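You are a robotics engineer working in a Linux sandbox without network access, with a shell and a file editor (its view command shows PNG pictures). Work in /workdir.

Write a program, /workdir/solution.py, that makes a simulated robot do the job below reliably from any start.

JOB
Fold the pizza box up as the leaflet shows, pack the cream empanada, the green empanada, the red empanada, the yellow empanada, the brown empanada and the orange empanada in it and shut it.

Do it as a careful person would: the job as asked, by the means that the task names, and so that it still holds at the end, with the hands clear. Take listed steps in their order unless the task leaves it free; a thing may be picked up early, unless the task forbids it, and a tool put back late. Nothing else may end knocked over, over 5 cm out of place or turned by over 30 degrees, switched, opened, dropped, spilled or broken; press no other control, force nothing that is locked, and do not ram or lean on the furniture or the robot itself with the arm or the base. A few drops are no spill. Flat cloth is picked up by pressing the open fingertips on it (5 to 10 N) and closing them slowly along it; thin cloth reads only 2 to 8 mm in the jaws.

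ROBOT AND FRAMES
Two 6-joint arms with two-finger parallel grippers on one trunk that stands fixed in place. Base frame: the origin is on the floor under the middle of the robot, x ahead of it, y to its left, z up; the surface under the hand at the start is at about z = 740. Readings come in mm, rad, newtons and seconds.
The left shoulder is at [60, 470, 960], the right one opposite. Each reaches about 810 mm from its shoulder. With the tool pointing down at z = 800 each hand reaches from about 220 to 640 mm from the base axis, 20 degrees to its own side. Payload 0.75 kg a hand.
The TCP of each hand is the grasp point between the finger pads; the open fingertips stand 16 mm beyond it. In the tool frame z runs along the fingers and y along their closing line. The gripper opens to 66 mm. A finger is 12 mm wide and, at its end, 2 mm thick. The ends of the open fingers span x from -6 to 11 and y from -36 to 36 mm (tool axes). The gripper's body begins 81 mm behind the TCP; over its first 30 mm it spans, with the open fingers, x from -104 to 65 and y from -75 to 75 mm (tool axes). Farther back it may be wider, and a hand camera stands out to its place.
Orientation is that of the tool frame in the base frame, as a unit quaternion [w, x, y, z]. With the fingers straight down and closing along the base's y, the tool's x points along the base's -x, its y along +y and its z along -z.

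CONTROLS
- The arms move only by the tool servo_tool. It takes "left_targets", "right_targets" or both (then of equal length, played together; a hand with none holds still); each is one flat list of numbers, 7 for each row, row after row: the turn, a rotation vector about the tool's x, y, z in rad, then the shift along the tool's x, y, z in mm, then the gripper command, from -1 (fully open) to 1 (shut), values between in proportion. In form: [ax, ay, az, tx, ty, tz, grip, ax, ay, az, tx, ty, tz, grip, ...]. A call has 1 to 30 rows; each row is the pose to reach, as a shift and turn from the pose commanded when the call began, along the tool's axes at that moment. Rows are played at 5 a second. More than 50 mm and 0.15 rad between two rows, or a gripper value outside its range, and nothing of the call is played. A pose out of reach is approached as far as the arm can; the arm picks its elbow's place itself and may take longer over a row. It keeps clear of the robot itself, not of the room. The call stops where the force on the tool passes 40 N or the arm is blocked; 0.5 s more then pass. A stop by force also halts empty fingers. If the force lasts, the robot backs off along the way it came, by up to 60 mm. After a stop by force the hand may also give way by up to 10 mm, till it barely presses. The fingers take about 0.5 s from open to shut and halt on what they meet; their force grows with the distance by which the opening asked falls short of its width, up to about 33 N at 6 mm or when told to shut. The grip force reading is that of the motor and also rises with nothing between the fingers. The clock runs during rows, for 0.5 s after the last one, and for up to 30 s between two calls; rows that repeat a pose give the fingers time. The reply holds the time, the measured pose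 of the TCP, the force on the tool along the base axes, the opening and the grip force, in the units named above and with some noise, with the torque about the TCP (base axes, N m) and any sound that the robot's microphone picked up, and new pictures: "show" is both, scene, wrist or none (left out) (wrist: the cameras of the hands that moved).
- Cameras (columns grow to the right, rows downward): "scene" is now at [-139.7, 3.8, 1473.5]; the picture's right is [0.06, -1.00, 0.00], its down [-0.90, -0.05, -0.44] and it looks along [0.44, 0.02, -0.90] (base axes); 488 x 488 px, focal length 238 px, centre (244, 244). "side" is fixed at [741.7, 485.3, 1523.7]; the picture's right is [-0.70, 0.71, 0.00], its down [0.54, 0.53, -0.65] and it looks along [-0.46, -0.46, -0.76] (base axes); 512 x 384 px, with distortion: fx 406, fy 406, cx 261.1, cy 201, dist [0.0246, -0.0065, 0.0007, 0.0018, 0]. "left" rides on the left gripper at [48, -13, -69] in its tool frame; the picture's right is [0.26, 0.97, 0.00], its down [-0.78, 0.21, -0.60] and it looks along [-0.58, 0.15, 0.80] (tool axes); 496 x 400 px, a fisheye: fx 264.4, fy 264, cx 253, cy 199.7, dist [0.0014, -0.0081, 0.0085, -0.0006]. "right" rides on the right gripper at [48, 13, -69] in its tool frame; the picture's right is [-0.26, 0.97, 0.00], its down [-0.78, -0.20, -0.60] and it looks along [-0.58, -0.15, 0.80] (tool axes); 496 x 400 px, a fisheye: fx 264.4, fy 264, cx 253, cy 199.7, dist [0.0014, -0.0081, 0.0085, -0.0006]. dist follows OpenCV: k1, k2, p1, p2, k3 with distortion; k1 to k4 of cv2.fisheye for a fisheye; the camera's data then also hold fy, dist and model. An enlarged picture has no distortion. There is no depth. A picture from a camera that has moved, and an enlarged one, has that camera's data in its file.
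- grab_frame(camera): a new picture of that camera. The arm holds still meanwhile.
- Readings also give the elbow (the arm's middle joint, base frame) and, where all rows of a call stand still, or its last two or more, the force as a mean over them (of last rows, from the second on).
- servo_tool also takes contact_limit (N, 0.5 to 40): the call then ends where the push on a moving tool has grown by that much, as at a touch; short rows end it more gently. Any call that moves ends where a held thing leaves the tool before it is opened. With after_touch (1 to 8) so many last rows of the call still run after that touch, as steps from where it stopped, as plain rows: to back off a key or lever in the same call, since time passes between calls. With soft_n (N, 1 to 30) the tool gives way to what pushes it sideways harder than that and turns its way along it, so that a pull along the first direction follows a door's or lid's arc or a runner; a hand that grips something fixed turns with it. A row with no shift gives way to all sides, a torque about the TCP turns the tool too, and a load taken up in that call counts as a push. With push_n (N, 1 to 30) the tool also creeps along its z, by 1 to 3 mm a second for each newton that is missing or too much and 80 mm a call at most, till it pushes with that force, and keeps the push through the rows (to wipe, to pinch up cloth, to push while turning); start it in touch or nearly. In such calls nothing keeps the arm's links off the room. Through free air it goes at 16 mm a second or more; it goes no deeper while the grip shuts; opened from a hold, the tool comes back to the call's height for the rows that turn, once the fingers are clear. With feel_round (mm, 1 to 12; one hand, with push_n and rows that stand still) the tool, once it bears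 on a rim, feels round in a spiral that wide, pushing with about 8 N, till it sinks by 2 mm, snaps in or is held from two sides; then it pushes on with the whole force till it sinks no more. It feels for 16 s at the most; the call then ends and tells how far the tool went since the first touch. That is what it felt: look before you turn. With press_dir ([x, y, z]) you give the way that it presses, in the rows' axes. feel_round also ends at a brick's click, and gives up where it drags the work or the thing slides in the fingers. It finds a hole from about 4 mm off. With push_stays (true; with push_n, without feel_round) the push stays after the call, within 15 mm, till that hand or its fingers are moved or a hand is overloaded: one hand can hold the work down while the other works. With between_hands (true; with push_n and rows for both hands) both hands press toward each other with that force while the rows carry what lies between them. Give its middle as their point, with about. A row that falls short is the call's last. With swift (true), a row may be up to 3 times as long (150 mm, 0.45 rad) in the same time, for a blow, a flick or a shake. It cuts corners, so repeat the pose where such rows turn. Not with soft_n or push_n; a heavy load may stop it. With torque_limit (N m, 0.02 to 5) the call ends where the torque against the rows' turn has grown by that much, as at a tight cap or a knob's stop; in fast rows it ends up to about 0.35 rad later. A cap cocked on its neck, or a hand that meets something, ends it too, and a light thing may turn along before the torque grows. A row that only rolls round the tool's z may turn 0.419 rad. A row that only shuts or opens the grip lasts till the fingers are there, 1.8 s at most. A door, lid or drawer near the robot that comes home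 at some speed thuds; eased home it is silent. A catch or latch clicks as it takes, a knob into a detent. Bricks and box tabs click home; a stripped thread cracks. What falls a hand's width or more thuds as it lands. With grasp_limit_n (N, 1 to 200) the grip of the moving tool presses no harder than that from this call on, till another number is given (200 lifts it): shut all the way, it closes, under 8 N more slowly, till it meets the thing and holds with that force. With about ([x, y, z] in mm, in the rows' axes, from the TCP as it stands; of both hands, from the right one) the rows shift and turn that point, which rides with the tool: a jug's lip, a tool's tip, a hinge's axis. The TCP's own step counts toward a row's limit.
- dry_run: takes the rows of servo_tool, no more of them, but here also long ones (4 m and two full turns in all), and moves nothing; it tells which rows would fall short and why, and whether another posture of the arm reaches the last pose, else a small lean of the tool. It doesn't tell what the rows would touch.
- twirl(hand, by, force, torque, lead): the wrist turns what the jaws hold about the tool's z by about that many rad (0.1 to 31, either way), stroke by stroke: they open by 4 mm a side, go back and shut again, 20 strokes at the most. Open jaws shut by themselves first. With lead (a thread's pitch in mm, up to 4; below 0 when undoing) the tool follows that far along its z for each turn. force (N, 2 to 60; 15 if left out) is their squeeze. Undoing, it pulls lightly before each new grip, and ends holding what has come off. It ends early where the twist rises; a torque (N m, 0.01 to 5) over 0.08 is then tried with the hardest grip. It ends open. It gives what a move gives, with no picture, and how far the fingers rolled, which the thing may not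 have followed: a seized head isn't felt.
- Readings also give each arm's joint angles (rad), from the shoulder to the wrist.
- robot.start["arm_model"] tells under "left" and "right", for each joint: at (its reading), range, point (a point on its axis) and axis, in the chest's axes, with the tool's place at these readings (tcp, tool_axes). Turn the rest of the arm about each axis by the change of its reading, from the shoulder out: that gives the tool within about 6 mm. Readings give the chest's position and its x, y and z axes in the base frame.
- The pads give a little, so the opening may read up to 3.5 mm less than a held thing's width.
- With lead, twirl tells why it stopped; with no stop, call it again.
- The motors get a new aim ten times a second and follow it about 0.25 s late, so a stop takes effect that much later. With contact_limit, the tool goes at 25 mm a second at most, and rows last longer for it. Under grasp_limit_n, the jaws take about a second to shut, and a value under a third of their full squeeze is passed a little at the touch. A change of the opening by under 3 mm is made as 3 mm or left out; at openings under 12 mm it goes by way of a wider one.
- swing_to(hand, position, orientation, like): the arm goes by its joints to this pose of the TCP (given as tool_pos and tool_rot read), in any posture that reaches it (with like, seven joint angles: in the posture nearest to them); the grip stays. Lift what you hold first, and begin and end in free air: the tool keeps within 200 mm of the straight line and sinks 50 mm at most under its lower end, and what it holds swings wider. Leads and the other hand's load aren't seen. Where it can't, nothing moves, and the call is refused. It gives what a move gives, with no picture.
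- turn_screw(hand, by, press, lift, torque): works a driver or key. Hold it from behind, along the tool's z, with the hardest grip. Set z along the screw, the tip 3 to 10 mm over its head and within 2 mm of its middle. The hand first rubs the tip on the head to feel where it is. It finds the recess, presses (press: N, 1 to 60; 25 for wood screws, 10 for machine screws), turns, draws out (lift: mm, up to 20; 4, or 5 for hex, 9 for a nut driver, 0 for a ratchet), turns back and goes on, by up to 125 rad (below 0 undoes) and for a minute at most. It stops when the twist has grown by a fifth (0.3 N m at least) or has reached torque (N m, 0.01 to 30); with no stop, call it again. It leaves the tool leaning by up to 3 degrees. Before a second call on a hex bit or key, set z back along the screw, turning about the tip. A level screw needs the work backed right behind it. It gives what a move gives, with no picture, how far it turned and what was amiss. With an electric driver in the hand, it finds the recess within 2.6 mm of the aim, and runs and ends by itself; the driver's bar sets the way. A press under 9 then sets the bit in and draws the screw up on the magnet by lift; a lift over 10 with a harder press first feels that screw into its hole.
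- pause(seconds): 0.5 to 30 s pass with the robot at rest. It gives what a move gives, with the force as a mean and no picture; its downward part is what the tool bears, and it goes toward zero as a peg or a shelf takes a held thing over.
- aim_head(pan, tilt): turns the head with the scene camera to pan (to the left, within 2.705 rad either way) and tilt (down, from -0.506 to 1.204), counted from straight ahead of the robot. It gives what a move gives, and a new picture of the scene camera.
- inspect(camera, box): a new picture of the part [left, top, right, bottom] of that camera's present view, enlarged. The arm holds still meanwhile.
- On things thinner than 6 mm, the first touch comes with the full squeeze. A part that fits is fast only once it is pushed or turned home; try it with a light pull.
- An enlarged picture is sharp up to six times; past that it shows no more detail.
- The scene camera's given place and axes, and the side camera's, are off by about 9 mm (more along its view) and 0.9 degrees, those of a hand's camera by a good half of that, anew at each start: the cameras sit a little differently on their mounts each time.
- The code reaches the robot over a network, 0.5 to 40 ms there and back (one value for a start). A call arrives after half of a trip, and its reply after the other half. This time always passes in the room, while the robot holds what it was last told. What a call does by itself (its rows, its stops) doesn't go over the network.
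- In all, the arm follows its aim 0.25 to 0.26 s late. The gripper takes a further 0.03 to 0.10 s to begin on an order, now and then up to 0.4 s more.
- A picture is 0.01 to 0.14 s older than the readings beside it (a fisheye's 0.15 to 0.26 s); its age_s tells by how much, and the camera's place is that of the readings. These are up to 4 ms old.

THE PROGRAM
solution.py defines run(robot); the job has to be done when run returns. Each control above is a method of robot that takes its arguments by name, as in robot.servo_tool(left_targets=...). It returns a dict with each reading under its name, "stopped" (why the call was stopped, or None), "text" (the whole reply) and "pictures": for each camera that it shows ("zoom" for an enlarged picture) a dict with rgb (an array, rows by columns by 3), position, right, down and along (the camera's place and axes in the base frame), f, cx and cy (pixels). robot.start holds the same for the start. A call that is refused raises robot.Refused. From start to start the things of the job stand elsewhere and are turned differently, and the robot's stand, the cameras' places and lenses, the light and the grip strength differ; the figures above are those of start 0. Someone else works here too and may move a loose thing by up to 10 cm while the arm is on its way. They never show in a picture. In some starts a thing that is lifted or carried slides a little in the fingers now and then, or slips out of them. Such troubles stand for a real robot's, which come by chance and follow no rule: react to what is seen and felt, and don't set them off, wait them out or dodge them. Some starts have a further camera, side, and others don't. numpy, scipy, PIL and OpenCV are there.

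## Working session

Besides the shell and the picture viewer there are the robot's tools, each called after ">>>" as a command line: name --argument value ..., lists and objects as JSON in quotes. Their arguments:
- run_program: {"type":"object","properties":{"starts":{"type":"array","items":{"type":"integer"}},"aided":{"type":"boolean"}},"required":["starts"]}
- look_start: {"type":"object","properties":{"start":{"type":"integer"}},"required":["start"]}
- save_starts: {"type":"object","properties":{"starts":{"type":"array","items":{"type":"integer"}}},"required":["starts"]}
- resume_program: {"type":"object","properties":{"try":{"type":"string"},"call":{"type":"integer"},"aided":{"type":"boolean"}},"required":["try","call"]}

Start 0 reads:
time: 0.0
left_tool_pos: [368.5, 309.5, 1003.6]
left_tool_rot: [-0.009, 0.002, 1.0, 0.004]
left_wrist_force: [0.3, -0.3, -0.7]
left_moment: [0.01, 0.05, -0.03]
left_width: 66.1
left_finger_force: 0.0
left_joint angles: [0.48, -0.009, 0.0, 1.772, 0.0, 1.4, 0.476]
left_elbow: [110.9, 444.1, 1260.1]
right_tool_pos: [286.5, 5.8, 941.9]
right_tool_rot: [-0.005, -0.004, 1.0, -0.011]
right_wrist_force: [0.0, -0.6, 0.2]
right_moment: [-0.02, 0.02, 0.03]
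right_width: 66.1
right_finger_force: 0.0
right_joint angles: [1.126, 0.667, 0.0, 0.962, 0.002, 1.538, 1.119]
right_elbow: [160.1, -259.9, 1158.8]
chest position: [-0.1, 0.1, 960.2]
chest axes: [[1.0, 0.0, 0.0], [0.0, 1.0, 0.0], [0.0, 0.0, 1.0]]
head pan, tilt: [0.056, 1.119]
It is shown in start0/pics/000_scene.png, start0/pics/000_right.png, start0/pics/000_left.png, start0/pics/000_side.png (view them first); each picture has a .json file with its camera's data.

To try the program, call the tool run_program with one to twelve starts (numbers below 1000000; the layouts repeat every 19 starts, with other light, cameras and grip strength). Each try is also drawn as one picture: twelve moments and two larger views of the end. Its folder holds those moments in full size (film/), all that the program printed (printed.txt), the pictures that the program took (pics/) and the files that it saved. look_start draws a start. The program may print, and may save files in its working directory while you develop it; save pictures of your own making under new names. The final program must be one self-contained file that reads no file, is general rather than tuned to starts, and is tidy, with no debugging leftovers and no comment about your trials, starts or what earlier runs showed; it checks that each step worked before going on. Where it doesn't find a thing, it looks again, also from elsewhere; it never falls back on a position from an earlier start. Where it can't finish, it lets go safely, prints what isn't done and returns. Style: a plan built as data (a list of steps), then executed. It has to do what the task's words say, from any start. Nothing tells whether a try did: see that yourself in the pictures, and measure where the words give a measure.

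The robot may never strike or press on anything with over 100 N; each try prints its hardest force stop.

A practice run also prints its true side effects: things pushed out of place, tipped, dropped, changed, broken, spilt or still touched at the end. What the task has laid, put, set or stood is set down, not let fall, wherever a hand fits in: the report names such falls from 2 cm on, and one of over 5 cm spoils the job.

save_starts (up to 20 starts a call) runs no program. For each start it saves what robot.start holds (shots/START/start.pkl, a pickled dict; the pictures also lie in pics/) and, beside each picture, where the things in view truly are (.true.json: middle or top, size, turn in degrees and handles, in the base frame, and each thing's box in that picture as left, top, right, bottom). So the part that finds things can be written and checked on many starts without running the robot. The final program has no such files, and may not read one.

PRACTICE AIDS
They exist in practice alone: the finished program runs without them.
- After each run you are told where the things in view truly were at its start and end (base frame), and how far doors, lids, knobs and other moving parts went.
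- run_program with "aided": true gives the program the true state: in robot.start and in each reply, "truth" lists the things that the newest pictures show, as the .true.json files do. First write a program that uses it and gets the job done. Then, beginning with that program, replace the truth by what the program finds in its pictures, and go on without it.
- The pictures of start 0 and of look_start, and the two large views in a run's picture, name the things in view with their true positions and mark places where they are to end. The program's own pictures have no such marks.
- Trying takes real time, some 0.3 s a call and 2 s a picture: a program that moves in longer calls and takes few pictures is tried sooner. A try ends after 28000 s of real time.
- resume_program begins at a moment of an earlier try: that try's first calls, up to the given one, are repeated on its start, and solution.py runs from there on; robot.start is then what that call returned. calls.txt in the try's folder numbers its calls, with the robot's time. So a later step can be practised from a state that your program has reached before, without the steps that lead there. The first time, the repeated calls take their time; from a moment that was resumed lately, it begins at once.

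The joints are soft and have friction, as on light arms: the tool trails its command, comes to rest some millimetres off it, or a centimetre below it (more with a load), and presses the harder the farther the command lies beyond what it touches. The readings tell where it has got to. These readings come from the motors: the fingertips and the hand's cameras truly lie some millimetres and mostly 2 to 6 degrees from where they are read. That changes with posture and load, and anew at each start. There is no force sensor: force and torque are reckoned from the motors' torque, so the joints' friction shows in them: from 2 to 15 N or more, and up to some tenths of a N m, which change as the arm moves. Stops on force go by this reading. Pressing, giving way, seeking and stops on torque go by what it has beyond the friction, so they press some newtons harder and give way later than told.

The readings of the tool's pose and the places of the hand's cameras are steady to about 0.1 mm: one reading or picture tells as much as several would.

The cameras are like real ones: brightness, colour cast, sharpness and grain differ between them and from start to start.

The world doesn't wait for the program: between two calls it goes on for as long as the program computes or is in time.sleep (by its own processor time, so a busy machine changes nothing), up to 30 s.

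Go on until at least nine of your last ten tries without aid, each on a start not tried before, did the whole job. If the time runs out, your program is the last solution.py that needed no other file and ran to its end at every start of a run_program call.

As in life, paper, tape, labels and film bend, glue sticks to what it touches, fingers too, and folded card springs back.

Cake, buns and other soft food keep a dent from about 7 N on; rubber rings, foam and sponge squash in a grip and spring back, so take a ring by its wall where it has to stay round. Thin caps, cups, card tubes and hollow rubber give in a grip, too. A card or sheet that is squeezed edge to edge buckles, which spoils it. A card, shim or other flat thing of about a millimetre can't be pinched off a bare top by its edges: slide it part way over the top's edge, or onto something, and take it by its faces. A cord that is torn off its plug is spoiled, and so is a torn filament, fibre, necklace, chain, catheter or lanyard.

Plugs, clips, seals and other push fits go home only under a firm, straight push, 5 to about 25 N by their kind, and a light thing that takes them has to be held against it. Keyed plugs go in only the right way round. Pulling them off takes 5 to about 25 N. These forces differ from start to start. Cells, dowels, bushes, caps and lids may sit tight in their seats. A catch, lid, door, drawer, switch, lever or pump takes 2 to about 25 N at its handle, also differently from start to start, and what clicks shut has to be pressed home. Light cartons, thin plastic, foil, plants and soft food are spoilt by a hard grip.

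```bash
cd /workdir; ls -laR . | head -60; for f in start0/pics/*.json; do echo $f; cat $f; echo; done; nproc; free -g; python3 -c "import sys,numpy,scipy,cv2,PIL;print(sys.version,numpy.__version__,scipy.__version__,cv2.__version__,PIL.__version__)"
```

```text
.:
total 16
drwxr-xr-x  4 agent agent 4096 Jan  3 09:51 .
drwxr-xr-x 22 root  root  4096 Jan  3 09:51 ..
drwxr-xr-x  2 agent agent 4096 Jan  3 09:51 pics
drwxr-xr-x  3 agent agent 4096 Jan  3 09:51 start0

./pics:
total 8
drwxr-xr-x 2 agent agent 4096 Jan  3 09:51 .
drwxr-xr-x 4 agent agent 4096 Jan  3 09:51 ..

./start0:
total 12
drwxr-xr-x 3 agent agent 4096 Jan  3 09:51 .
drwxr-xr-x 4 agent agent 4096 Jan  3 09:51 ..
drwxr-xr-x 2 agent agent 4096 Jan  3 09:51 pics

./start0/pics:
total 1200
drwxr-xr-x 2 agent agent   4096 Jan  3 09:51 .
drwxr-xr-x 3 agent agent   4096 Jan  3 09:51 ..
-rw-r--r-- 1 agent agent    272 Jan  1  1970 000_left.json
-rw-r--r-- 1 agent agent 254507 Jan  1  1970 000_left.png
-rw-r--r-- 1 agent agent    273 Jan  1  1970 000_right.json
-rw-r--r-- 1 agent agent 305702 Jan  1  1970 000_right.png
-rw-r--r-- 1 agent agent    193 Jan  1  1970 000_scene.json
-rw-r--r-- 1 agent agent 306772 Jan  1  1970 000_scene.png
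-rw-r--r-- 1 agent agent    271 Jan  1  1970 000_side.json
-rw-r--r-- 1 agent agent 329348 Jan  1  1970 000_side.png
start0/pics/000_left.json
{"position": [321.1, 297.4, 1073.4], "right": [-0.252, 0.9676, 0.0142], "down": [0.7874, 0.1965, 0.5842], "along": [0.5625, 0.1584, -0.8115], "f": 264.4, "cx": 253.0, "cy": 199.7, "fy": 264.0, "dist": [0.0014, -0.0081, 0.0085, -0.0006], "model": "fisheye", "age_s": 0.187}
start0/pics/000_right.json
{"position": [239.1, 19.7, 1011.3], "right": [0.2494, 0.9681, -0.0234], "down": [0.784, -0.1877, 0.5917], "along": [0.5684, -0.1659, -0.8058], "f": 264.4, "cx": 253.0, "cy": 199.7, "fy": 264.0, "dist": [0.0014, -0.0081, 0.0085, -0.0006], "model": "fisheye", "age_s": 0.251}
start0/pics/000_scene.json
{"position": [-139.7, 3.8, 1473.5], "right": [0.056, -0.9984, 0.0], "down": [-0.898, -0.0504, -0.4371], "along": [0.4365, 0.0245, -0.8994], "f": 238.3, "cx": 244.0, "cy": 244.0, "age_s": 0.115}
start0/pics/000_side.json
{"position": [741.7, 485.3, 1523.7], "right": [-0.702, 0.7122, 0.0], "down": [0.5413, 0.5335, -0.6499], "along": [-0.4628, -0.4562, -0.76], "f": 406.0, "cx": 261.1, "cy": 201.0, "fy": 406.0, "dist": [0.0246, -0.0065, 0.0007, 0.0018, 0], "model": "radial", "age_s": 0.099}
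2
               total        used        free      shared  buff/cache   available
Mem:               3           0           3           0           0           3
Swap:              0           0           0
3.13.15 (main, Aug  5 2026, 12:25:43) [GCC 15.3.0] 2.3.5 1.16.1 4.12.0 12.3.0
```

View /workdir/start0/pics/000_scene.png

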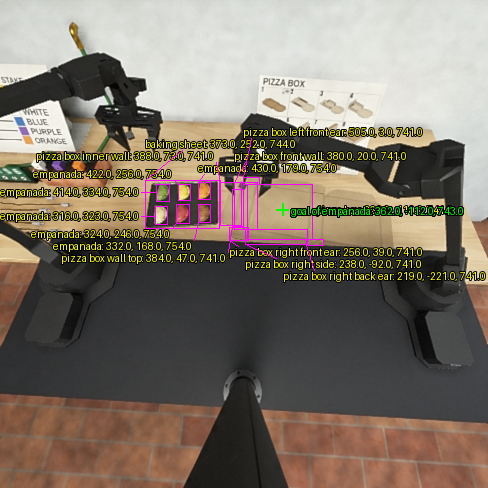

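View /workdir/start0/pics/000_right.png

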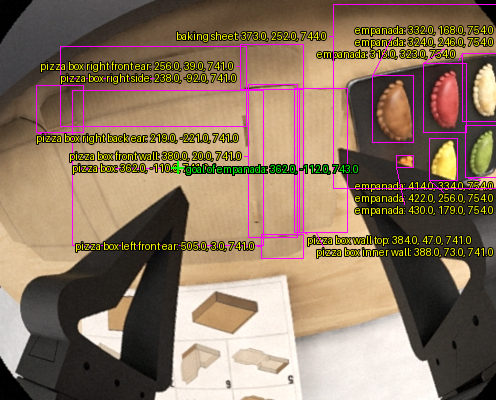

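View /workdir/start0/pics/000_left.png

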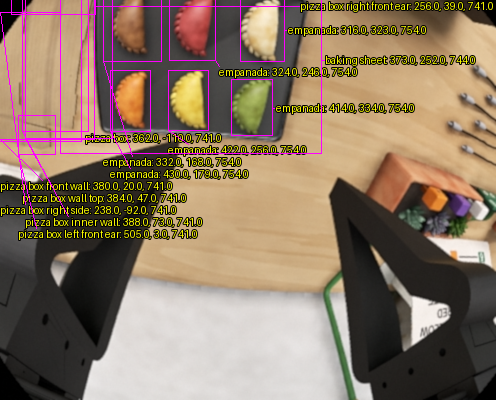

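View /workdir/start0/pics/000_side.png

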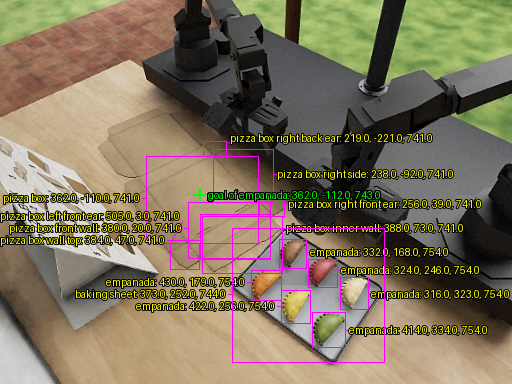

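>>> save_starts --starts '[0,1,2,3,4,5,6,7,8,9,10,11,12,13,14,15,16,17,18]'

```text
shots/0: start.pkl, pics/000_scene.true.json, pics/000_right.true.json, pics/000_left.true.json, pics/000_side.true.json
shots/1: start.pkl, pics/000_scene.true.json, pics/000_right.true.json, pics/000_left.true.json, pics/000_side.true.json
shots/2: start.pkl, pics/000_scene.true.json, pics/000_right.true.json, pics/000_left.true.json, pics/000_side.true.json
shots/3: start.pkl, pics/000_scene.true.json, pics/000_right.true.json, pics/000_left.true.json, pics/000_side.true.json
shots/4: start.pkl, pics/000_scene.true.json, pics/000_right.true.json, pics/000_left.true.json, pics/000_side.true.json
shots/5: start.pkl, pics/000_scene.true.json, pics/000_right.true.json, pics/000_left.true.json, pics/000_side.true.json
shots/6: start.pkl, pics/000_scene.true.json, pics/000_right.true.json, pics/000_left.true.json, pics/000_side.true.json
shots/7: start.pkl, pics/000_scene.true.json, pics/000_right.true.json, pics/000_left.true.json, pics/000_side.true.json
shots/8: start.pkl, pics/000_scene.true.json, pics/000_right.true.json, pics/000_left.true.json, pics/000_side.true.json
shots/9: start.pkl, pics/000_scene.true.json, pics/000_right.true.json, pics/000_left.true.json, pics/000_side.true.json
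shots/10: start.pkl, pics/000_scene.true.json, pics/000_right.true.json, pics/000_left.true.json, pics/000_side.true.json
shots/11: start.pkl, pics/000_scene.true.json, pics/000_right.true.json, pics/000_left.true.json, pics/000_side.true.json
shots/12: start.pkl, pics/000_scene.true.json, pics/000_right.true.json, pics/000_left.true.json, pics/000_side.true.json
shots/13: start.pkl, pics/000_scene.true.json, pics/000_right.true.json, pics/000_left.true.json, pics/000_side.true.json
shots/14: start.pkl, pics/000_scene.true.json, pics/000_right.true.json, pics/000_left.true.json, pics/000_side.true.json
shots/15: start.pkl, pics/000_scene.true.json, pics/000_right.true.json, pics/000_left.true.json, pics/000_side.true.json
shots/16: start.pkl, pics/000_scene.true.json, pics/000_right.true.json, pics/000_left.true.json, pics/000_side.true.json
shots/17: start.pkl, pics/000_scene.true.json, pics/000_right.true.json, pics/000_left.true.json, pics/000_side.true.json
shots/18: start.pkl, pics/000_scene.true.json, pics/000_right.true.json, pics/000_left.true.json, pics/000_side.true.json
```

```bash
cd /workdir; ls shots/0 shots/0/pics; cat shots/0/pics/000_scene.true.json; echo; python3 -c "
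import pickle
s=pickle.load(open('shots/0/start.pkl','rb'))
for k,v in s.items():
    if k=='pictures':
        for c,p in v.items(): print(c,{a:(b if a!='rgb' else b.shape) for a,b in p.items()})
    else: print(k,v)
"
```

```text
shots/0:
pics
start.pkl

shots/0/pics:
000_left.json
000_left.png
000_left.true.json
000_right.json
000_right.png
000_right.true.json
000_scene.json
000_scene.png
000_scene.true.json
000_side.json
000_side.png
000_side.true.json
{"time_s": 0.0, "things": [{"name": "pizza box", "centre": [362.0, -110.0, 741.0], "size": [203.0, 213.0, 3.0], "yaw": 172.0, "tilt": 0, "foot_top_z": [740.0, 743.0], "box": [247, 184, 312, 239]}, {"name": "empanada", "centre": [316.0, 323.0, 754.0], "size": [76.0, 41.0, 21.0], "yaw": -170.0, "tilt": 0, "foot_top_z": [744.0, 765.0], "box": [155, 206, 167, 224]}, {"name": "pizza box inside", "top": [362.0, -112.0, 743.0], "size": [176.0, 176.0], "yaw": 172.0}, {"name": "empanada", "centre": [414.0, 334.0, 754.0], "size": [76.0, 41.0, 21.0], "yaw": -180.0, "tilt": 0, "foot_top_z": [744.0, 765.0], "box": [156, 184, 169, 201]}, {"name": "empanada", "centre": [324.0, 246.0, 754.0], "size": [76.0, 41.0, 21.0], "yaw": -177.0, "tilt": 0, "foot_top_z": [744.0, 765.0], "box": [176, 204, 189, 223]}, {"name": "empanada", "centre": [422.0, 256.0, 754.0], "size": [76.0, 41.0, 21.0], "yaw": -167.0, "tilt": 0, "foot_top_z": [744.0, 765.0], "box": [178, 184, 190, 200]}, {"name": "empanada", "centre": [332.0, 168.0, 754.0], "size": [76.0, 41.0, 21.0], "yaw": -169.0, "tilt": 0, "foot_top_z": [744.0, 765.0], "box": [198, 204, 210, 222]}, {"name": "empanada", "centre": [430.0, 179.0, 754.0], "size": [76.0, 41.0, 21.0], "yaw": -178.0, "tilt": 0, "foot_top_z": [744.0, 765.0], "box": [198, 182, 210, 199]}, {"name": "pizza box right front ear",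 "centre": [256.0, 39.0, 741.0], "handles": [[264.0, 61.0, 741.0]], "moves": "turns", "axis": [0.99, -0.14, 0.0], "pivot": [252.0, 10.0, 741.0], "now": -0.0, "shut_open": [90.0, 0.0], "box": [229, 227, 248, 240]}, {"name": "pizza box front wall", "centre": [380.0, 20.0, 741.0], "moves": "turns", "axis": [0.99, -0.14, 0.0], "pivot": [377.0, -4.0, 741.0], "now": -0.0, "shut_open": [90.0, 0.0], "box": [234, 182, 257, 229]}, {"name": "pizza box wall top", "centre": [384.0, 47.0, 741.0], "moves": "turns", "axis": [0.99, -0.14, 0.0], "pivot": [384.0, 43.0, 741.0], "now": 0.0, "shut_open": [90.0, 0.0], "box": [232, 189, 243, 226]}, {"name": "pizza box right side", "centre": [238.0, -92.0, 741.0], "moves": "turns", "axis": [0.14, 0.99, 0.0], "pivot": [262.0, -96.0, 741.0], "now": 0.0, "shut_open": [90.0, 0.0], "box": [245, 229, 307, 244]}, {"name": "pizza box inner wall", "centre": [388.0, 73.0, 741.0], "handles": [[390.0, 89.0, 741.0]], "moves": "turns", "axis": [0.99, -0.14, 0.0], "pivot": [385.0, 50.0, 741.0], "now": 0.0, "shut_open": [90.0, 0.0], "box": [220, 182, 241, 225]}, {"name": "baking sheet", "centre": [373.0, 252.0, 744.0], "size": [200.0, 260.0, 8.0], "yaw": -174.0, "tilt": 0, "foot_top_z": [740.0, 748.0], "box": [145, 180, 219, 228]}, {"name": "pizza box left front ear", "centre": [505.0, 3.0, 741.0], "handles": [[499.0, 27.0, 741.0]], "moves": "turns", "axis": [0.99, -0.14, 0.0], "pivot": [502.0, -26.0, 741.0], "now": -0.0, "shut_open": [90.0, 0.0], "box": [243, 177, 259, 184]}, {"name": "pizza box right back ear", "centre": [219.0, -221.0, 741.0], "handles": [[221.0, -242.0, 741.0]], "moves": "turns", "axis": [-0.99, 0.14, 0.0], "pivot": [222.0, -194.0, 741.0], "now": 0.0, "shut_open": [90.0, 0.0], "box": [306, 239, 323, 245]}]}
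stopped None
text time: 0.0
left_tool_pos: [368.5, 309.5, 1003.6]
left_tool_rot: [-0.009, 0.002, 1.0, 0.004]
left_wrist_force: [0.3, -0.3, -0.7]
left_moment: [0.01, 0.05, -0.03]
left_width: 66.1
left_finger_force: 0.0
left_joint angles: [0.48, -0.009, 0.0, 1.772, 0.0, 1.4, 0.476]
left_elbow: [110.9, 444.1, 1260.1]
right_tool_pos: [286.5, 5.8, 941.9]
right_tool_rot: [-0.005, -0.004, 1.0, -0.011]
right_wrist_force: [0.0, -0.6, 0.2]
right_moment: [-0.02, 0.02, 0.03]
right_width: 66.1
right_finger_force: 0.0
right_joint angles: [1.126, 0.667, 0.0, 0.962, 0.002, 1.538, 1.119]
right_elbow: [160.1, -259.9, 1158.8]
chest position: [-0.1, 0.1, 960.2]
chest axes: [[1.0, 0.0, 0.0], [0.0, 1.0, 0.0], [0.0, 0.0, 1.0]]
head pan, tilt: [0.056, 1.119]
time 0.0
left_tool_pos [368.5, 309.5, 1003.6]
left_tool_rot [-0.009, 0.002, 1.0, 0.004]
left_wrist_force [0.3, -0.3, -0.7]
left_moment [0.01, 0.05, -0.03]
left_width 66.1
left_finger_force 0.0
left_joint angles [0.48, -0.009, 0.0, 1.772, 0.0, 1.4, 0.476]
left_elbow [110.9, 444.1, 1260.1]
right_tool_pos [286.5, 5.8, 941.9]
right_tool_rot [-0.005, -0.004, 1.0, -0.011]
right_wrist_force [0.0, -0.6, 0.2]
right_moment [-0.02, 0.02, 0.03]
right_width 66.1
right_finger_force 0.0
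right_joint angles [1.126, 0.667, 0.0, 0.962, 0.002, 1.538, 1.119]
right_elbow [160.1, -259.9, 1158.8]
chest position [-0.1, 0.1, 960.2]
chest axes [[1.0, 0.0, 0.0], [0.0, 1.0, 0.0], [0.0, 0.0, 1.0]]
head pan, tilt [0.056, 1.119]
scene {'position': array([-139.7,    3.8, 1473.5]), 'right': array([ 0.056 , -0.9984,  0.    ]), 'down': array([-0.898 , -0.0504, -0.4371]), 'along': array([ 0.4365,  0.0245, -0.8994]), 'f': 238.3, 'cx': 244.0, 'cy': 244.0, 'age_s': 0.115, 'rgb': (488, 488, 3)}
right {'position': array([ 239.1,   19.7, 1011.3]), 'right': array([ 0.2494,  0.9681, -0.0234]), 'down': array([ 0.784 , -0.1877,  0.5917]), 'along': array([ 0.5684, -0.1659, -0.8058]), 'f': 264.4, 'cx': 253.0, 'cy': 199.7, 'fy': 264.0, 'dist': array([ 0.0014, -0.0081,  0.0085, -0.0006]), 'model': 'fisheye', 'age_s': 0.251, 'rgb': (400, 496, 3)}
left {'position': array([ 321.1,  297.4, 1073.4]), 'right': array([-0.252 ,  0.9676,  0.0142]), 'down': array([0.7874, 0.1965, 0.5842]), 'along': array([ 0.5625,  0.1584, -0.8115]), 'f': 264.4, 'cx': 253.0, 'cy': 199.7, 'fy': 264.0, 'dist': array([ 0.0014, -0.0081,  0.0085, -0.0006]), 'model': 'fisheye', 'age_s': 0.187, 'rgb': (400, 496, 3)}
side {'position': array([ 741.7,  485.3, 1523.7]), 'right': array([-0.702 ,  0.7122,  0.    ]), 'down': array([ 0.5413,  0.5335, -0.6499]), 'along': array([-0.4628, -0.4562, -0.76  ]), 'f': 406.0, 'cx': 261.1, 'cy': 201.0, 'fy': 406.0, 'dist': array([ 0.0246, -0.0065,  0.0007,  0.0018,  0.    ]), 'model': 'radial', 'age_s': 0.099, 'rgb': (384, 512, 3)}
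arm_model {'left': {'at': [0.48031, -0.00803, 0.0, 1.77081, 0.0, 1.3994, 0.47647], 'range': [[-3.05433, 3.05433], [-1.81514, 1.22173], [0.0, 0.0], [0.03491, 3.10669], [-3.05433, 3.05433], [-1.8326, 2.19911], [-3.05433, 3.05433]], 'point': [[60.0, 470.0, -48.1], [60.0, 470.0, 0.0], [60.0, 470.0, 0.0], [110.7, 443.6, 300.5], [284.8, 352.9, 262.3], [371.8, 307.5, 243.3], [369.9, 308.5, 138.5]], 'axis': [[0.0, 0.0, -1.0], [0.462, 0.8869, 0.0], [0.0, 0.0, 0.0], [0.462, 0.8869, 0.0], [-0.8706, 0.4535, 0.1907], [0.462, 0.8869, 0.0], [0.0182, -0.0095, 0.9998]], 'slides': [False, False, False, False, False, False, False], 'tcp': [368.3, 309.5, 43.6], 'tool_axes': [[-0.9998, 0.003, 0.0174], [0.0031, 1.0, 0.0095], [-0.0174, 0.0095, -0.9998]]}, 'right': {'at': [1.12661, 0.66672, 0.0, 0.96185, 0.00087, 1.53746, 1.11841], 'range': [[-3.05433, 3.05433], [-1.81514, 1.22173], [0.0, 0.0], [0.03491, 3.10669], [-3.05433, 3.05433], [-1.8326, 2.19911], [-3.05433, 3.05433]], 'point': [[60.0, -470.0, -48.0], [60.0, -470.0, 0.0], [60.0, -470.0, 0.0], [159.8, -260.2, 198.9], [245.6, -80.0, 187.4], [288.5, 10.2, 181.6], [287.4, 7.9, 76.9]], 'axis': [[0.0, 0.0, 1.0], [-0.9029, 0.4298, 0.0], [0.0, 0.0, 0.0], [-0.9029, 0.4298, 0.0], [0.429, 0.9014, -0.0577], [-0.9029, 0.4298, 0.0009], [-0.0113, -0.0216, -0.9997]], 'slides': [False, False, False, False, False, False, False], 'tcp': [286.4, 5.9, -18.1], 'tool_axes': [[-0.9999, -0.0072, 0.0107], [-0.0075, 0.9997, -0.0215], [-0.0105, -0.0216, -0.9997]]}}
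```

```bash
cd /workdir; mkdir -p tmp; python3 -c "
import pickle,json,numpy as np
from PIL import Image
ims=[]
for i in range(19):
    s=pickle.load(open(f'shots/{i}/start.pkl','rb'))
    ims.append(s['pictures']['scene']['rgb'][40:300])
    print('---',i,list(s['pictures']),s['left_tool_pos'],s['right_tool_pos'],s['head pan, tilt'], s['pictures']['scene']['position'], s['pictures']['scene']['f'])
    seen={}
    for c in s['pictures']:
        t=json.load(open(f'shots/{i}/pics/000_{c}.true.json'))
        for th in t['things']:
            seen[(th['name'],tuple(th.get('centre',th.get('top'))))]=th
    for (n,c),th in seen.items():
        if n in('pizza box','baking sheet') : print(n,c,th['size'],th['yaw'])
    print([ (c,th['size'],th['yaw']) for (n,c),th in seen.items() if n=='empanada'][:2])
    print(sorted(set(n for n,c in seen)))
ims.append(ims[0]*0)
for k in range(2):
    rows=[np.hstack(ims[k*10+r*2:k*10+r*2+2]) for r in range(5)]
    Image.fromarray(np.vstack(rows)).save(f'tmp/all{k}.png')
"
```

```text
--- 0 ['scene', 'right', 'left', 'side'] [368.5, 309.5, 1003.6] [286.5, 5.8, 941.9] [0.056, 1.119] [-139.7    3.8 1473.5] 238.3
pizza box (362.0, -110.0, 741.0) [203.0, 213.0, 3.0] 172.0
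baking sheet (373.0, 252.0, 744.0) [200.0, 260.0, 8.0] -174.0
[((316.0, 323.0, 754.0), [76.0, 41.0, 21.0], -170.0), ((414.0, 334.0, 754.0), [76.0, 41.0, 21.0], -180.0)]
['baking sheet', 'empanada', 'pizza box', 'pizza box front wall', 'pizza box inner wall', 'pizza box inside', 'pizza box left front ear', 'pizza box right back ear', 'pizza box right front ear', 'pizza box right side', 'pizza box wall top']
--- 1 ['scene', 'right', 'left', 'side'] [384.6, 163.2, 984.4] [279.4, -70.2, 1035.9] [-0.049, 0.78] [-116.4   -4.4 1500.5] 245.6
pizza box (412.0, -269.0, 741.0) [203.0, 213.0, 3.0] 144.0
baking sheet (438.0, 183.0, 744.0) [200.0, 260.0, 8.0] 72.0
[((527.0, 206.0, 754.0), [76.0, 41.0, 21.0], 76.0), ((495.0, 112.0, 754.0), [76.0, 41.0, 21.0], 66.0)]
['baking sheet', 'empanada', 'pizza box', 'pizza box back wall', 'pizza box front wall', 'pizza box inner wall', 'pizza box inside', 'pizza box right back ear', 'pizza box right front ear', 'pizza box right side', 'pizza box wall top']
--- 2 ['scene', 'right', 'left', 'side'] [394.7, 132.3, 967.6] [354.2, -221.7, 1051.7] [-0.222, 1.025] [-134.   -16.4 1480.2] 251.8
pizza box (468.0, -434.0, 741.0) [203.0, 213.0, 3.0] -177.0
baking sheet (428.0, 116.0, 744.0) [200.0, 260.0, 8.0] -68.0
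[((375.0, 42.0, 754.0), [76.0, 41.0, 21.0], -64.0), ((338.0, 133.0, 754.0), [76.0, 41.0, 21.0], -74.0)]
['baking sheet', 'empanada', 'pizza box', 'pizza box front wall', 'pizza box inner wall', 'pizza box inside', 'pizza box left front ear', 'pizza box right front ear', 'pizza box right side', 'pizza box wall top', 'right succulent trough']
--- 3 ['scene', 'right', 'left', 'side'] [402.1, 330.2, 1001.1] [337.4, -100.7, 1001.3] [0.077, 0.873] [-122.1    6.5 1492.3] 205.3
pizza box (418.0, -178.0, 742.0) [203.0, 213.0, 3.0] -171.0
baking sheet (588.0, 238.0, 744.0) [200.0, 260.0, 8.0] -162.0
[((518.0, 296.0, 754.0), [76.0, 41.0, 21.0], -158.0), ((612.0, 326.0, 754.0), [76.0, 41.0, 21.0], -168.0)]
['baking sheet', 'empanada', 'pizza box', 'pizza box front wall', 'pizza box inner wall', 'pizza box inside', 'pizza box left front ear', 'pizza box left side', 'pizza box right front ear', 'pizza box right side', 'pizza box wall top']
--- 4 ['scene', 'right', 'left', 'side'] [478.4, 350.3, 968.5] [343.3, -79.1, 1011.6] [-0.11, 0.778] [-116.8   -9.9 1500.7] 209.1
pizza box (359.0, -200.0, 741.0) [203.0, 213.0, 3.0] 179.0
baking sheet (508.0, 236.0, 744.0) [200.0, 260.0, 8.0] -95.0
[((427.0, 194.0, 754.0), [76.0, 41.0, 21.0], -91.0), ((436.0, 292.0, 754.0), [76.0, 41.0, 21.0], -101.0)]
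['baking sheet', 'empanada', 'pizza box', 'pizza box front wall', 'pizza box inner wall', 'pizza box inside', 'pizza box left front ear', 'pizza box left side', 'pizza box right front ear', 'pizza box right side', 'pizza box wall top']
--- 5 ['scene', 'right', 'left', 'side'] [324.7, 141.9, 1003.3] [333.5, -115.1, 1025.8] [-0.099, 0.785] [-117.1   -9.  1500. ] 207.7
pizza box (477.0, -319.0, 741.0) [203.0, 213.0, 3.0] 142.0
baking sheet (488.0, 174.0, 744.0) [200.0, 260.0, 8.0] -147.0
[((405.0, 211.0, 754.0), [76.0, 41.0, 21.0], -143.0), ((487.0, 265.0, 754.0), [76.0, 41.0, 21.0], -153.0)]
['baking sheet', 'empanada', 'pizza box', 'pizza box back wall', 'pizza box front wall', 'pizza box inner wall', 'pizza box inside', 'pizza box right back ear', 'pizza box right front ear', 'pizza box right side', 'pizza box wall top']
--- 6 ['scene', 'right', 'left', 'side'] [331.8, 122.0, 1031.0] [383.2, -163.0, 975.4] [-0.321, 0.908] [-119.7  -29.  1478.1] 189.5
pizza box (322.0, -353.0, 741.0) [203.0, 213.0, 3.0] -152.0
baking sheet (430.0, 124.0, 744.0) [200.0, 260.0, 8.0] 42.0
[((517.0, 99.0, 754.0), [76.0, 41.0, 21.0], 46.0), ((444.0, 34.0, 754.0), [76.0, 41.0, 21.0], 36.0)]
['baking sheet', 'empanada', 'pizza box', 'pizza box front wall', 'pizza box inner wall', 'pizza box inside', 'pizza box leaflet', 'pizza box left front ear', 'pizza box left side', 'pizza box right front ear', 'pizza box wall top']
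--- 7 ['scene', 'right', 'left', 'side'] [360.1, 211.4, 1005.9] [322.7, -142.1, 1021.7] [-0.159, 1.075] [-137.1  -11.2 1476.4] 235.2
pizza box (482.0, -236.0, 741.0) [203.0, 213.0, 3.0] -160.0
baking sheet (461.0, 148.0, 744.0) [200.0, 260.0, 8.0] -145.0
[((377.0, 183.0, 754.0), [76.0, 41.0, 21.0], -141.0), ((458.0, 239.0, 754.0), [76.0, 41.0, 21.0], -151.0)]
['baking sheet', 'empanada', 'pizza box', 'pizza box front wall', 'pizza box inner wall', 'pizza box inside', 'pizza box left front ear', 'pizza box right back ear', 'pizza box right front ear', 'pizza box right side', 'pizza box wall top']
--- 8 ['scene', 'right', 'left', 'side'] [351.6, 8.7, 977.7] [422.3, -353.4, 1029.8] [-0.145, 0.881] [-123.2  -12.2 1491.6] 229.8
pizza box (410.0, -341.0, 742.0) [203.0, 213.0, 3.0] 173.0
baking sheet (425.0, -19.0, 746.0) [200.0, 260.0, 8.0] -164.0
[((356.0, 41.0, 756.0), [76.0, 41.0, 21.0], -160.0), ((451.0, 69.0, 755.0), [76.0, 41.0, 21.0], -170.0)]
['baking sheet', 'empanada', 'pizza box', 'pizza box back wall', 'pizza box front wall', 'pizza box inner wall', 'pizza box inside', 'pizza box left side', 'pizza box right front ear', 'pizza box right side', 'pizza box wall top']
--- 9 ['scene', 'right', 'left', 'side'] [461.4, 299.0, 971.4] [343.1, -76.7, 1002.6] [-0.155, 0.791] [-118.   -14.  1499.5] 221.0
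pizza box (360.0, -299.0, 741.0) [203.0, 213.0, 3.0] -151.0
baking sheet (428.0, 218.0, 744.0) [200.0, 260.0, 8.0] 96.0
[((499.0, 275.0, 754.0), [76.0, 41.0, 21.0], 100.0), ((509.0, 177.0, 754.0), [76.0, 41.0, 21.0], 90.0)]
['baking sheet', 'empanada', 'pizza box', 'pizza box front wall', 'pizza box inner wall', 'pizza box inside', 'pizza box left front ear', 'pizza box left side', 'pizza box right front ear', 'pizza box wall top', 'right succulent trough']
--- 10 ['scene', 'right', 'left', 'side'] [265.9, 115.0, 1071.1] [317.2, -155.7, 1066.7] [-0.058, 0.939] [-126.3   -4.6 1486.8] 230.9
pizza box (332.0, -224.0, 741.0) [203.0, 213.0, 3.0] 157.0
[((414.0, 202.0, 754.0), [76.0, 41.0, 21.0], -164.0), ((510.0, 223.0, 754.0), [76.0, 41.0, 21.0], -174.0)]
['empanada', 'pizza box', 'pizza box back wall', 'pizza box front wall', 'pizza box inner wall', 'pizza box inside', 'pizza box left front ear', 'pizza box left side', 'pizza box right front ear', 'pizza box right side', 'pizza box wall top']
--- 11 ['scene', 'right', 'left', 'side'] [332.5, 253.5, 1035.2] [346.1, -61.7, 1017.2] [0.182, 1.11] [-140.1   12.3 1474.1] 195.1
pizza box (366.0, -150.0, 741.0) [203.0, 213.0, 3.0] 178.0
baking sheet (511.0, 191.0, 744.0) [200.0, 260.0, 8.0] 42.0
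[((599.0, 167.0, 754.0), [76.0, 41.0, 21.0], 46.0), ((526.0, 101.0, 754.0), [76.0, 41.0, 21.0], 36.0)]
['baking sheet', 'empanada', 'pizza box', 'pizza box front wall', 'pizza box inner wall', 'pizza box inside', 'pizza box left front ear', 'pizza box left side', 'pizza box right front ear', 'pizza box right side', 'pizza box wall top']
--- 12 ['scene', 'right', 'left', 'side'] [334.8, 112.6, 1030.3] [315.5, -160.0, 1054.5] [-0.122, 0.984] [-129.9   -9.4 1483.3] 245.5
pizza box (453.0, -266.0, 741.0) [203.0, 213.0, 3.0] 166.0
baking sheet (519.0, 96.0, 744.0) [200.0, 260.0, 8.0] -12.0
[((552.0, 11.0, 754.0), [76.0, 41.0, 21.0], -8.0), ((455.0, 31.0, 754.0), [76.0, 41.0, 21.0], -18.0)]
['baking sheet', 'empanada', 'pizza box', 'pizza box back wall', 'pizza box front wall', 'pizza box inner wall', 'pizza box inside', 'pizza box right back ear', 'pizza box right front ear', 'pizza box right side', 'pizza box wall top']
--- 13 ['scene', 'right', 'left', 'side'] [344.3, 77.7, 988.7] [367.9, -197.4, 1000.0] [-0.25, 0.953] [-129.5  -19.8 1485.7] 220.3
pizza box (342.0, -364.0, 741.0) [203.0, 213.0, 3.0] 163.0
baking sheet (507.0, 66.0, 744.0) [200.0, 260.0, 8.0] 172.0
[((469.0, 148.0, 754.0), [76.0, 41.0, 21.0], 176.0), ((566.0, 135.0, 754.0), [76.0, 41.0, 21.0], 166.0)]
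['baking sheet', 'empanada', 'pizza box', 'pizza box front wall', 'pizza box inner wall', 'pizza box inside', 'pizza box left front ear', 'pizza box left side', 'pizza box right front ear', 'pizza box right side', 'pizza box wall top']
--- 14 ['scene', 'right', 'left', 'side'] [345.1, 72.8, 1009.5] [336.1, -248.0, 1037.7] [-0.398, 0.791] [-124.   -34.9 1499.5] 193.7
pizza box (379.0, -256.0, 742.0) [203.0, 213.0, 3.0] 167.0
baking sheet (394.0, 46.0, 746.0) [200.0, 260.0, 8.0] -163.0
[((325.0, 106.0, 756.0), [76.0, 41.0, 21.0], -159.0), ((419.0, 134.0, 755.0), [76.0, 41.0, 21.0], -169.0)]
['baking sheet', 'empanada', 'pizza box', 'pizza box back wall', 'pizza box front wall', 'pizza box inner wall', 'pizza box inside', 'pizza box right back ear', 'pizza box right front ear', 'pizza box right side', 'pizza box wall top']
--- 15 ['scene', 'right', 'left', 'side'] [323.3, 144.0, 1051.5] [279.8, -68.3, 1044.3] [-0.045, 0.768] [-115.7   -4.2 1501.6] 195.9
pizza box (461.0, -187.0, 741.0) [203.0, 213.0, 3.0] 173.0
baking sheet (503.0, 151.0, 744.0) [200.0, 260.0, 8.0] -111.0
[((414.0, 131.0, 754.0), [76.0, 41.0, 21.0], -107.0), ((449.0, 224.0, 754.0), [76.0, 41.0, 21.0], -117.0)]
['baking sheet', 'empanada', 'pizza box', 'pizza box back wall', 'pizza box front wall', 'pizza box inner wall', 'pizza box inside', 'pizza box right back ear', 'pizza box right front ear', 'pizza box right side', 'pizza box wall top']
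--- 16 ['scene', 'right', 'left', 'side'] [275.7, 88.0, 1058.9] [367.4, -196.6, 968.5] [-0.122, 0.775] [-116.8  -11.1 1500.9] 216.7
pizza box (378.0, -296.0, 741.0) [203.0, 213.0, 3.0] 151.0
[((421.0, 47.0, 754.0), [76.0, 41.0, 21.0], 6.0), ((323.0, 44.0, 754.0), [76.0, 41.0, 21.0], -4.0)]
['empanada', 'pizza box', 'pizza box back wall', 'pizza box front wall', 'pizza box inner wall', 'pizza box inside', 'pizza box left front ear', 'pizza box left side', 'pizza box right front ear', 'pizza box right side', 'pizza box wall top']
--- 17 ['scene', 'right', 'left', 'side'] [336.9, 704.3, 1023.8] [314.8, -161.0, 1027.6] [-0.072, 0.791] [-117.2   -6.4 1499.6] 245.6
pizza box (407.0, -245.0, 741.0) [203.0, 213.0, 3.0] 175.0
[((455.0, 90.0, 754.0), [76.0, 41.0, 21.0], -120.0), ((510.0, 172.0, 754.0), [76.0, 41.0, 21.0], -130.0)]
['empanada', 'pizza box', 'pizza box back wall', 'pizza box front wall', 'pizza box inner wall', 'pizza box inside', 'pizza box left front ear', 'pizza box right back ear', 'pizza box right front ear', 'pizza box right side', 'pizza box wall top']
--- 18 ['scene', 'right', 'left', 'side'] [330.6, 125.3, 1003.0] [342.3, -239.6, 1032.7] [-0.223, 0.841] [-122.1  -19.2 1494.9] 241.2
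pizza box (383.0, -314.0, 741.0) [203.0, 213.0, 3.0] 170.0
baking sheet (434.0, 89.0, 744.0) [200.0, 260.0, 8.0] 130.0
[((460.0, 176.0, 754.0), [76.0, 41.0, 21.0], 134.0), ((524.0, 101.0, 754.0), [76.0, 41.0, 21.0], 124.0)]
['baking sheet', 'empanada', 'pizza box', 'pizza box front wall', 'pizza box inner wall', 'pizza box inside', 'pizza box left front ear', 'pizza box left side', 'pizza box right front ear', 'pizza box right side', 'pizza box wall top']
```

View /workdir/tmp/all0.png

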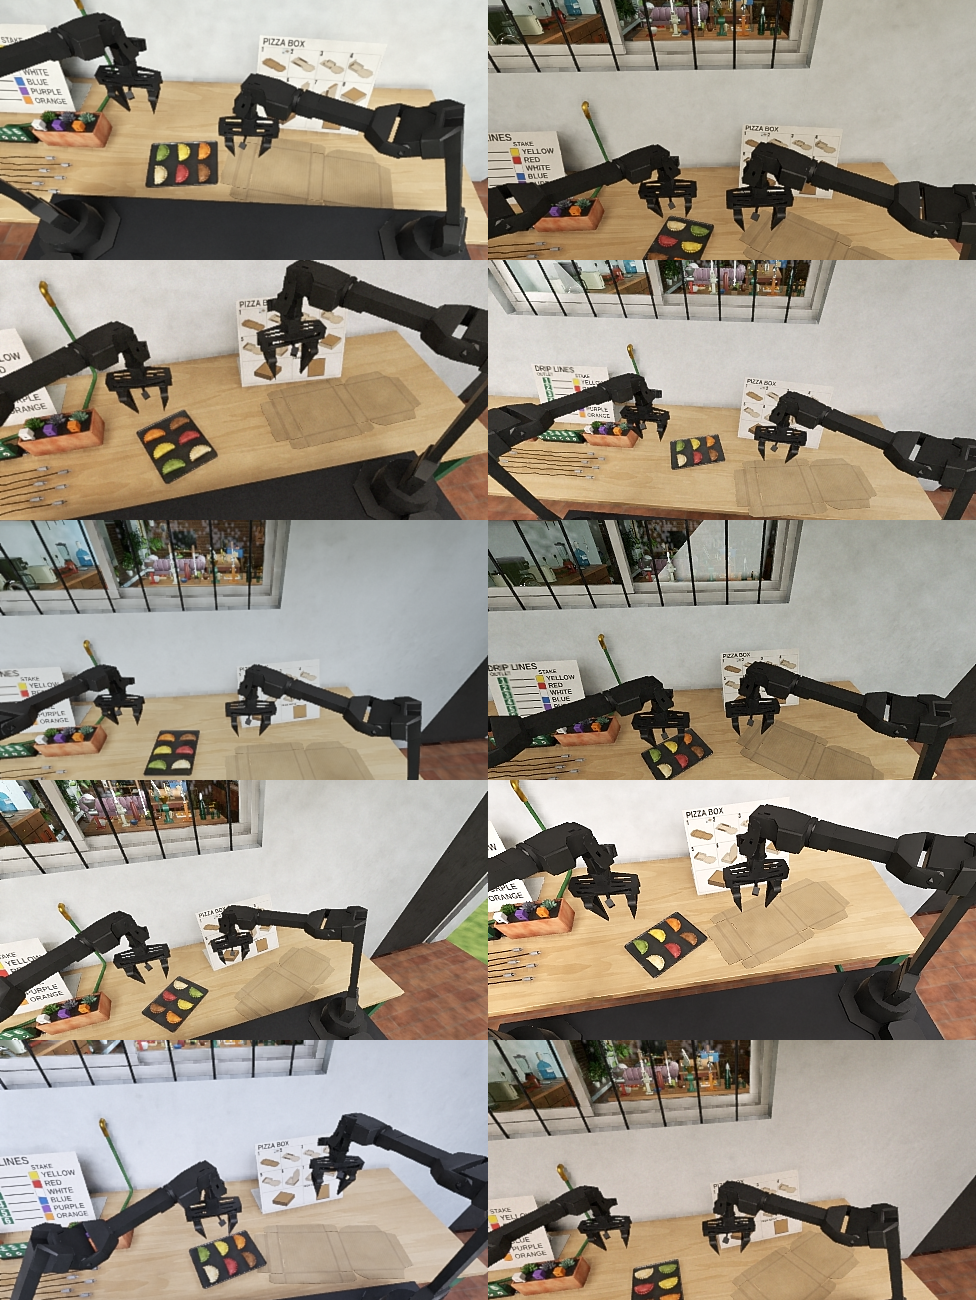

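View /workdir/tmp/all1.png

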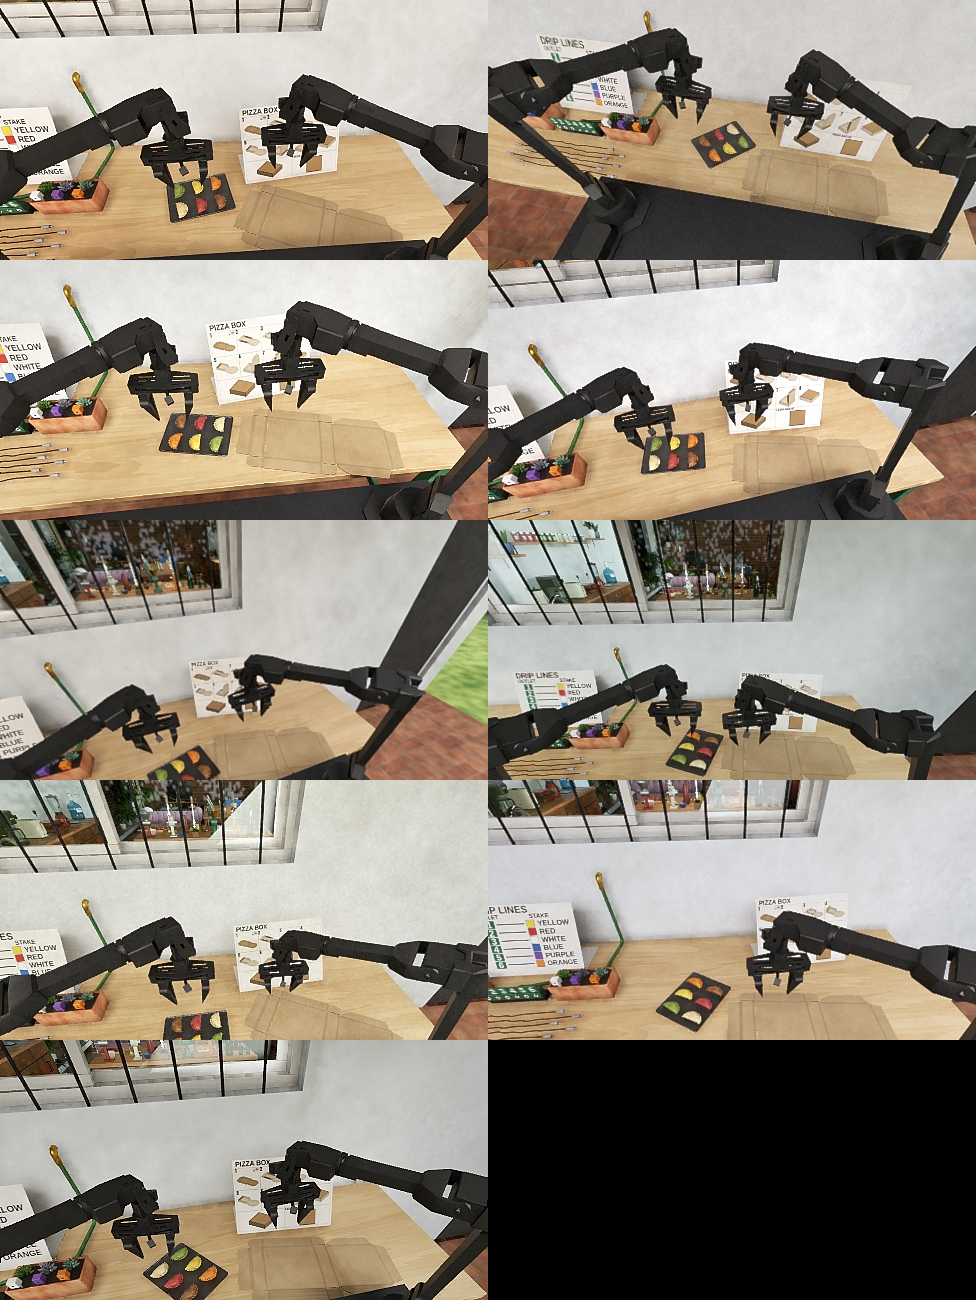

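```bash
cd /workdir; cat > solution.py <<'EOF'
import numpy as np, pickle
from scipy.spatial.transform import Rotation as Rot
from PIL import Image
def run(robot):
    s=robot.start
    r=robot.swing_to(hand='right',position=[200,-750,1100],orientation=[0,0,1,0])
    print(r['text'])
    r=robot.swing_to(hand='left',position=[330,400,1100],orientation=[0,0,1,0])
    print(r['text'])
    r=robot.aim_head(pan=-0.45,tilt=0.85)
    print(r['text'])
    print(r.get('truth'))
    p=r['pictures']['scene']
    def proj(P):
        d=np.array(P)-p['position']
        return p['cx']+p['f']*d@p['right']/(d@p['along']),p['cy']+p['f']*d@p['down']/(d@p['along'])
    u,v=proj([660,-200,850])
    for du,dv,h in [(0,0,70),(-30,-25,35),(30,-25,35),(-30,25,35),(30,25,35)]:
        r=robot.inspect(camera='scene',box=[int(u+du-h),int(v+dv-h),int(u+du+h),int(v+dv+h)])
        print(r['text'], {k:(v if k!='rgb' else v.shape) for k,v in r['pictures']['zoom'].items()})
    u,v=proj([400,-400,740])
    for du,dv,h in [(0,0,110),(-45,0,50),(45,0,50)]:
        r=robot.inspect(camera='scene',box=[int(u+du-h),int(v+dv-h),int(u+du+h),int(v+dv+h)])
        print(r['text'], {k:(v if k!='rgb' else v.shape) for k,v in r['pictures']['zoom'].items()})
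        print(r.get('truth'))
EOF
```

```text
(no output)
```

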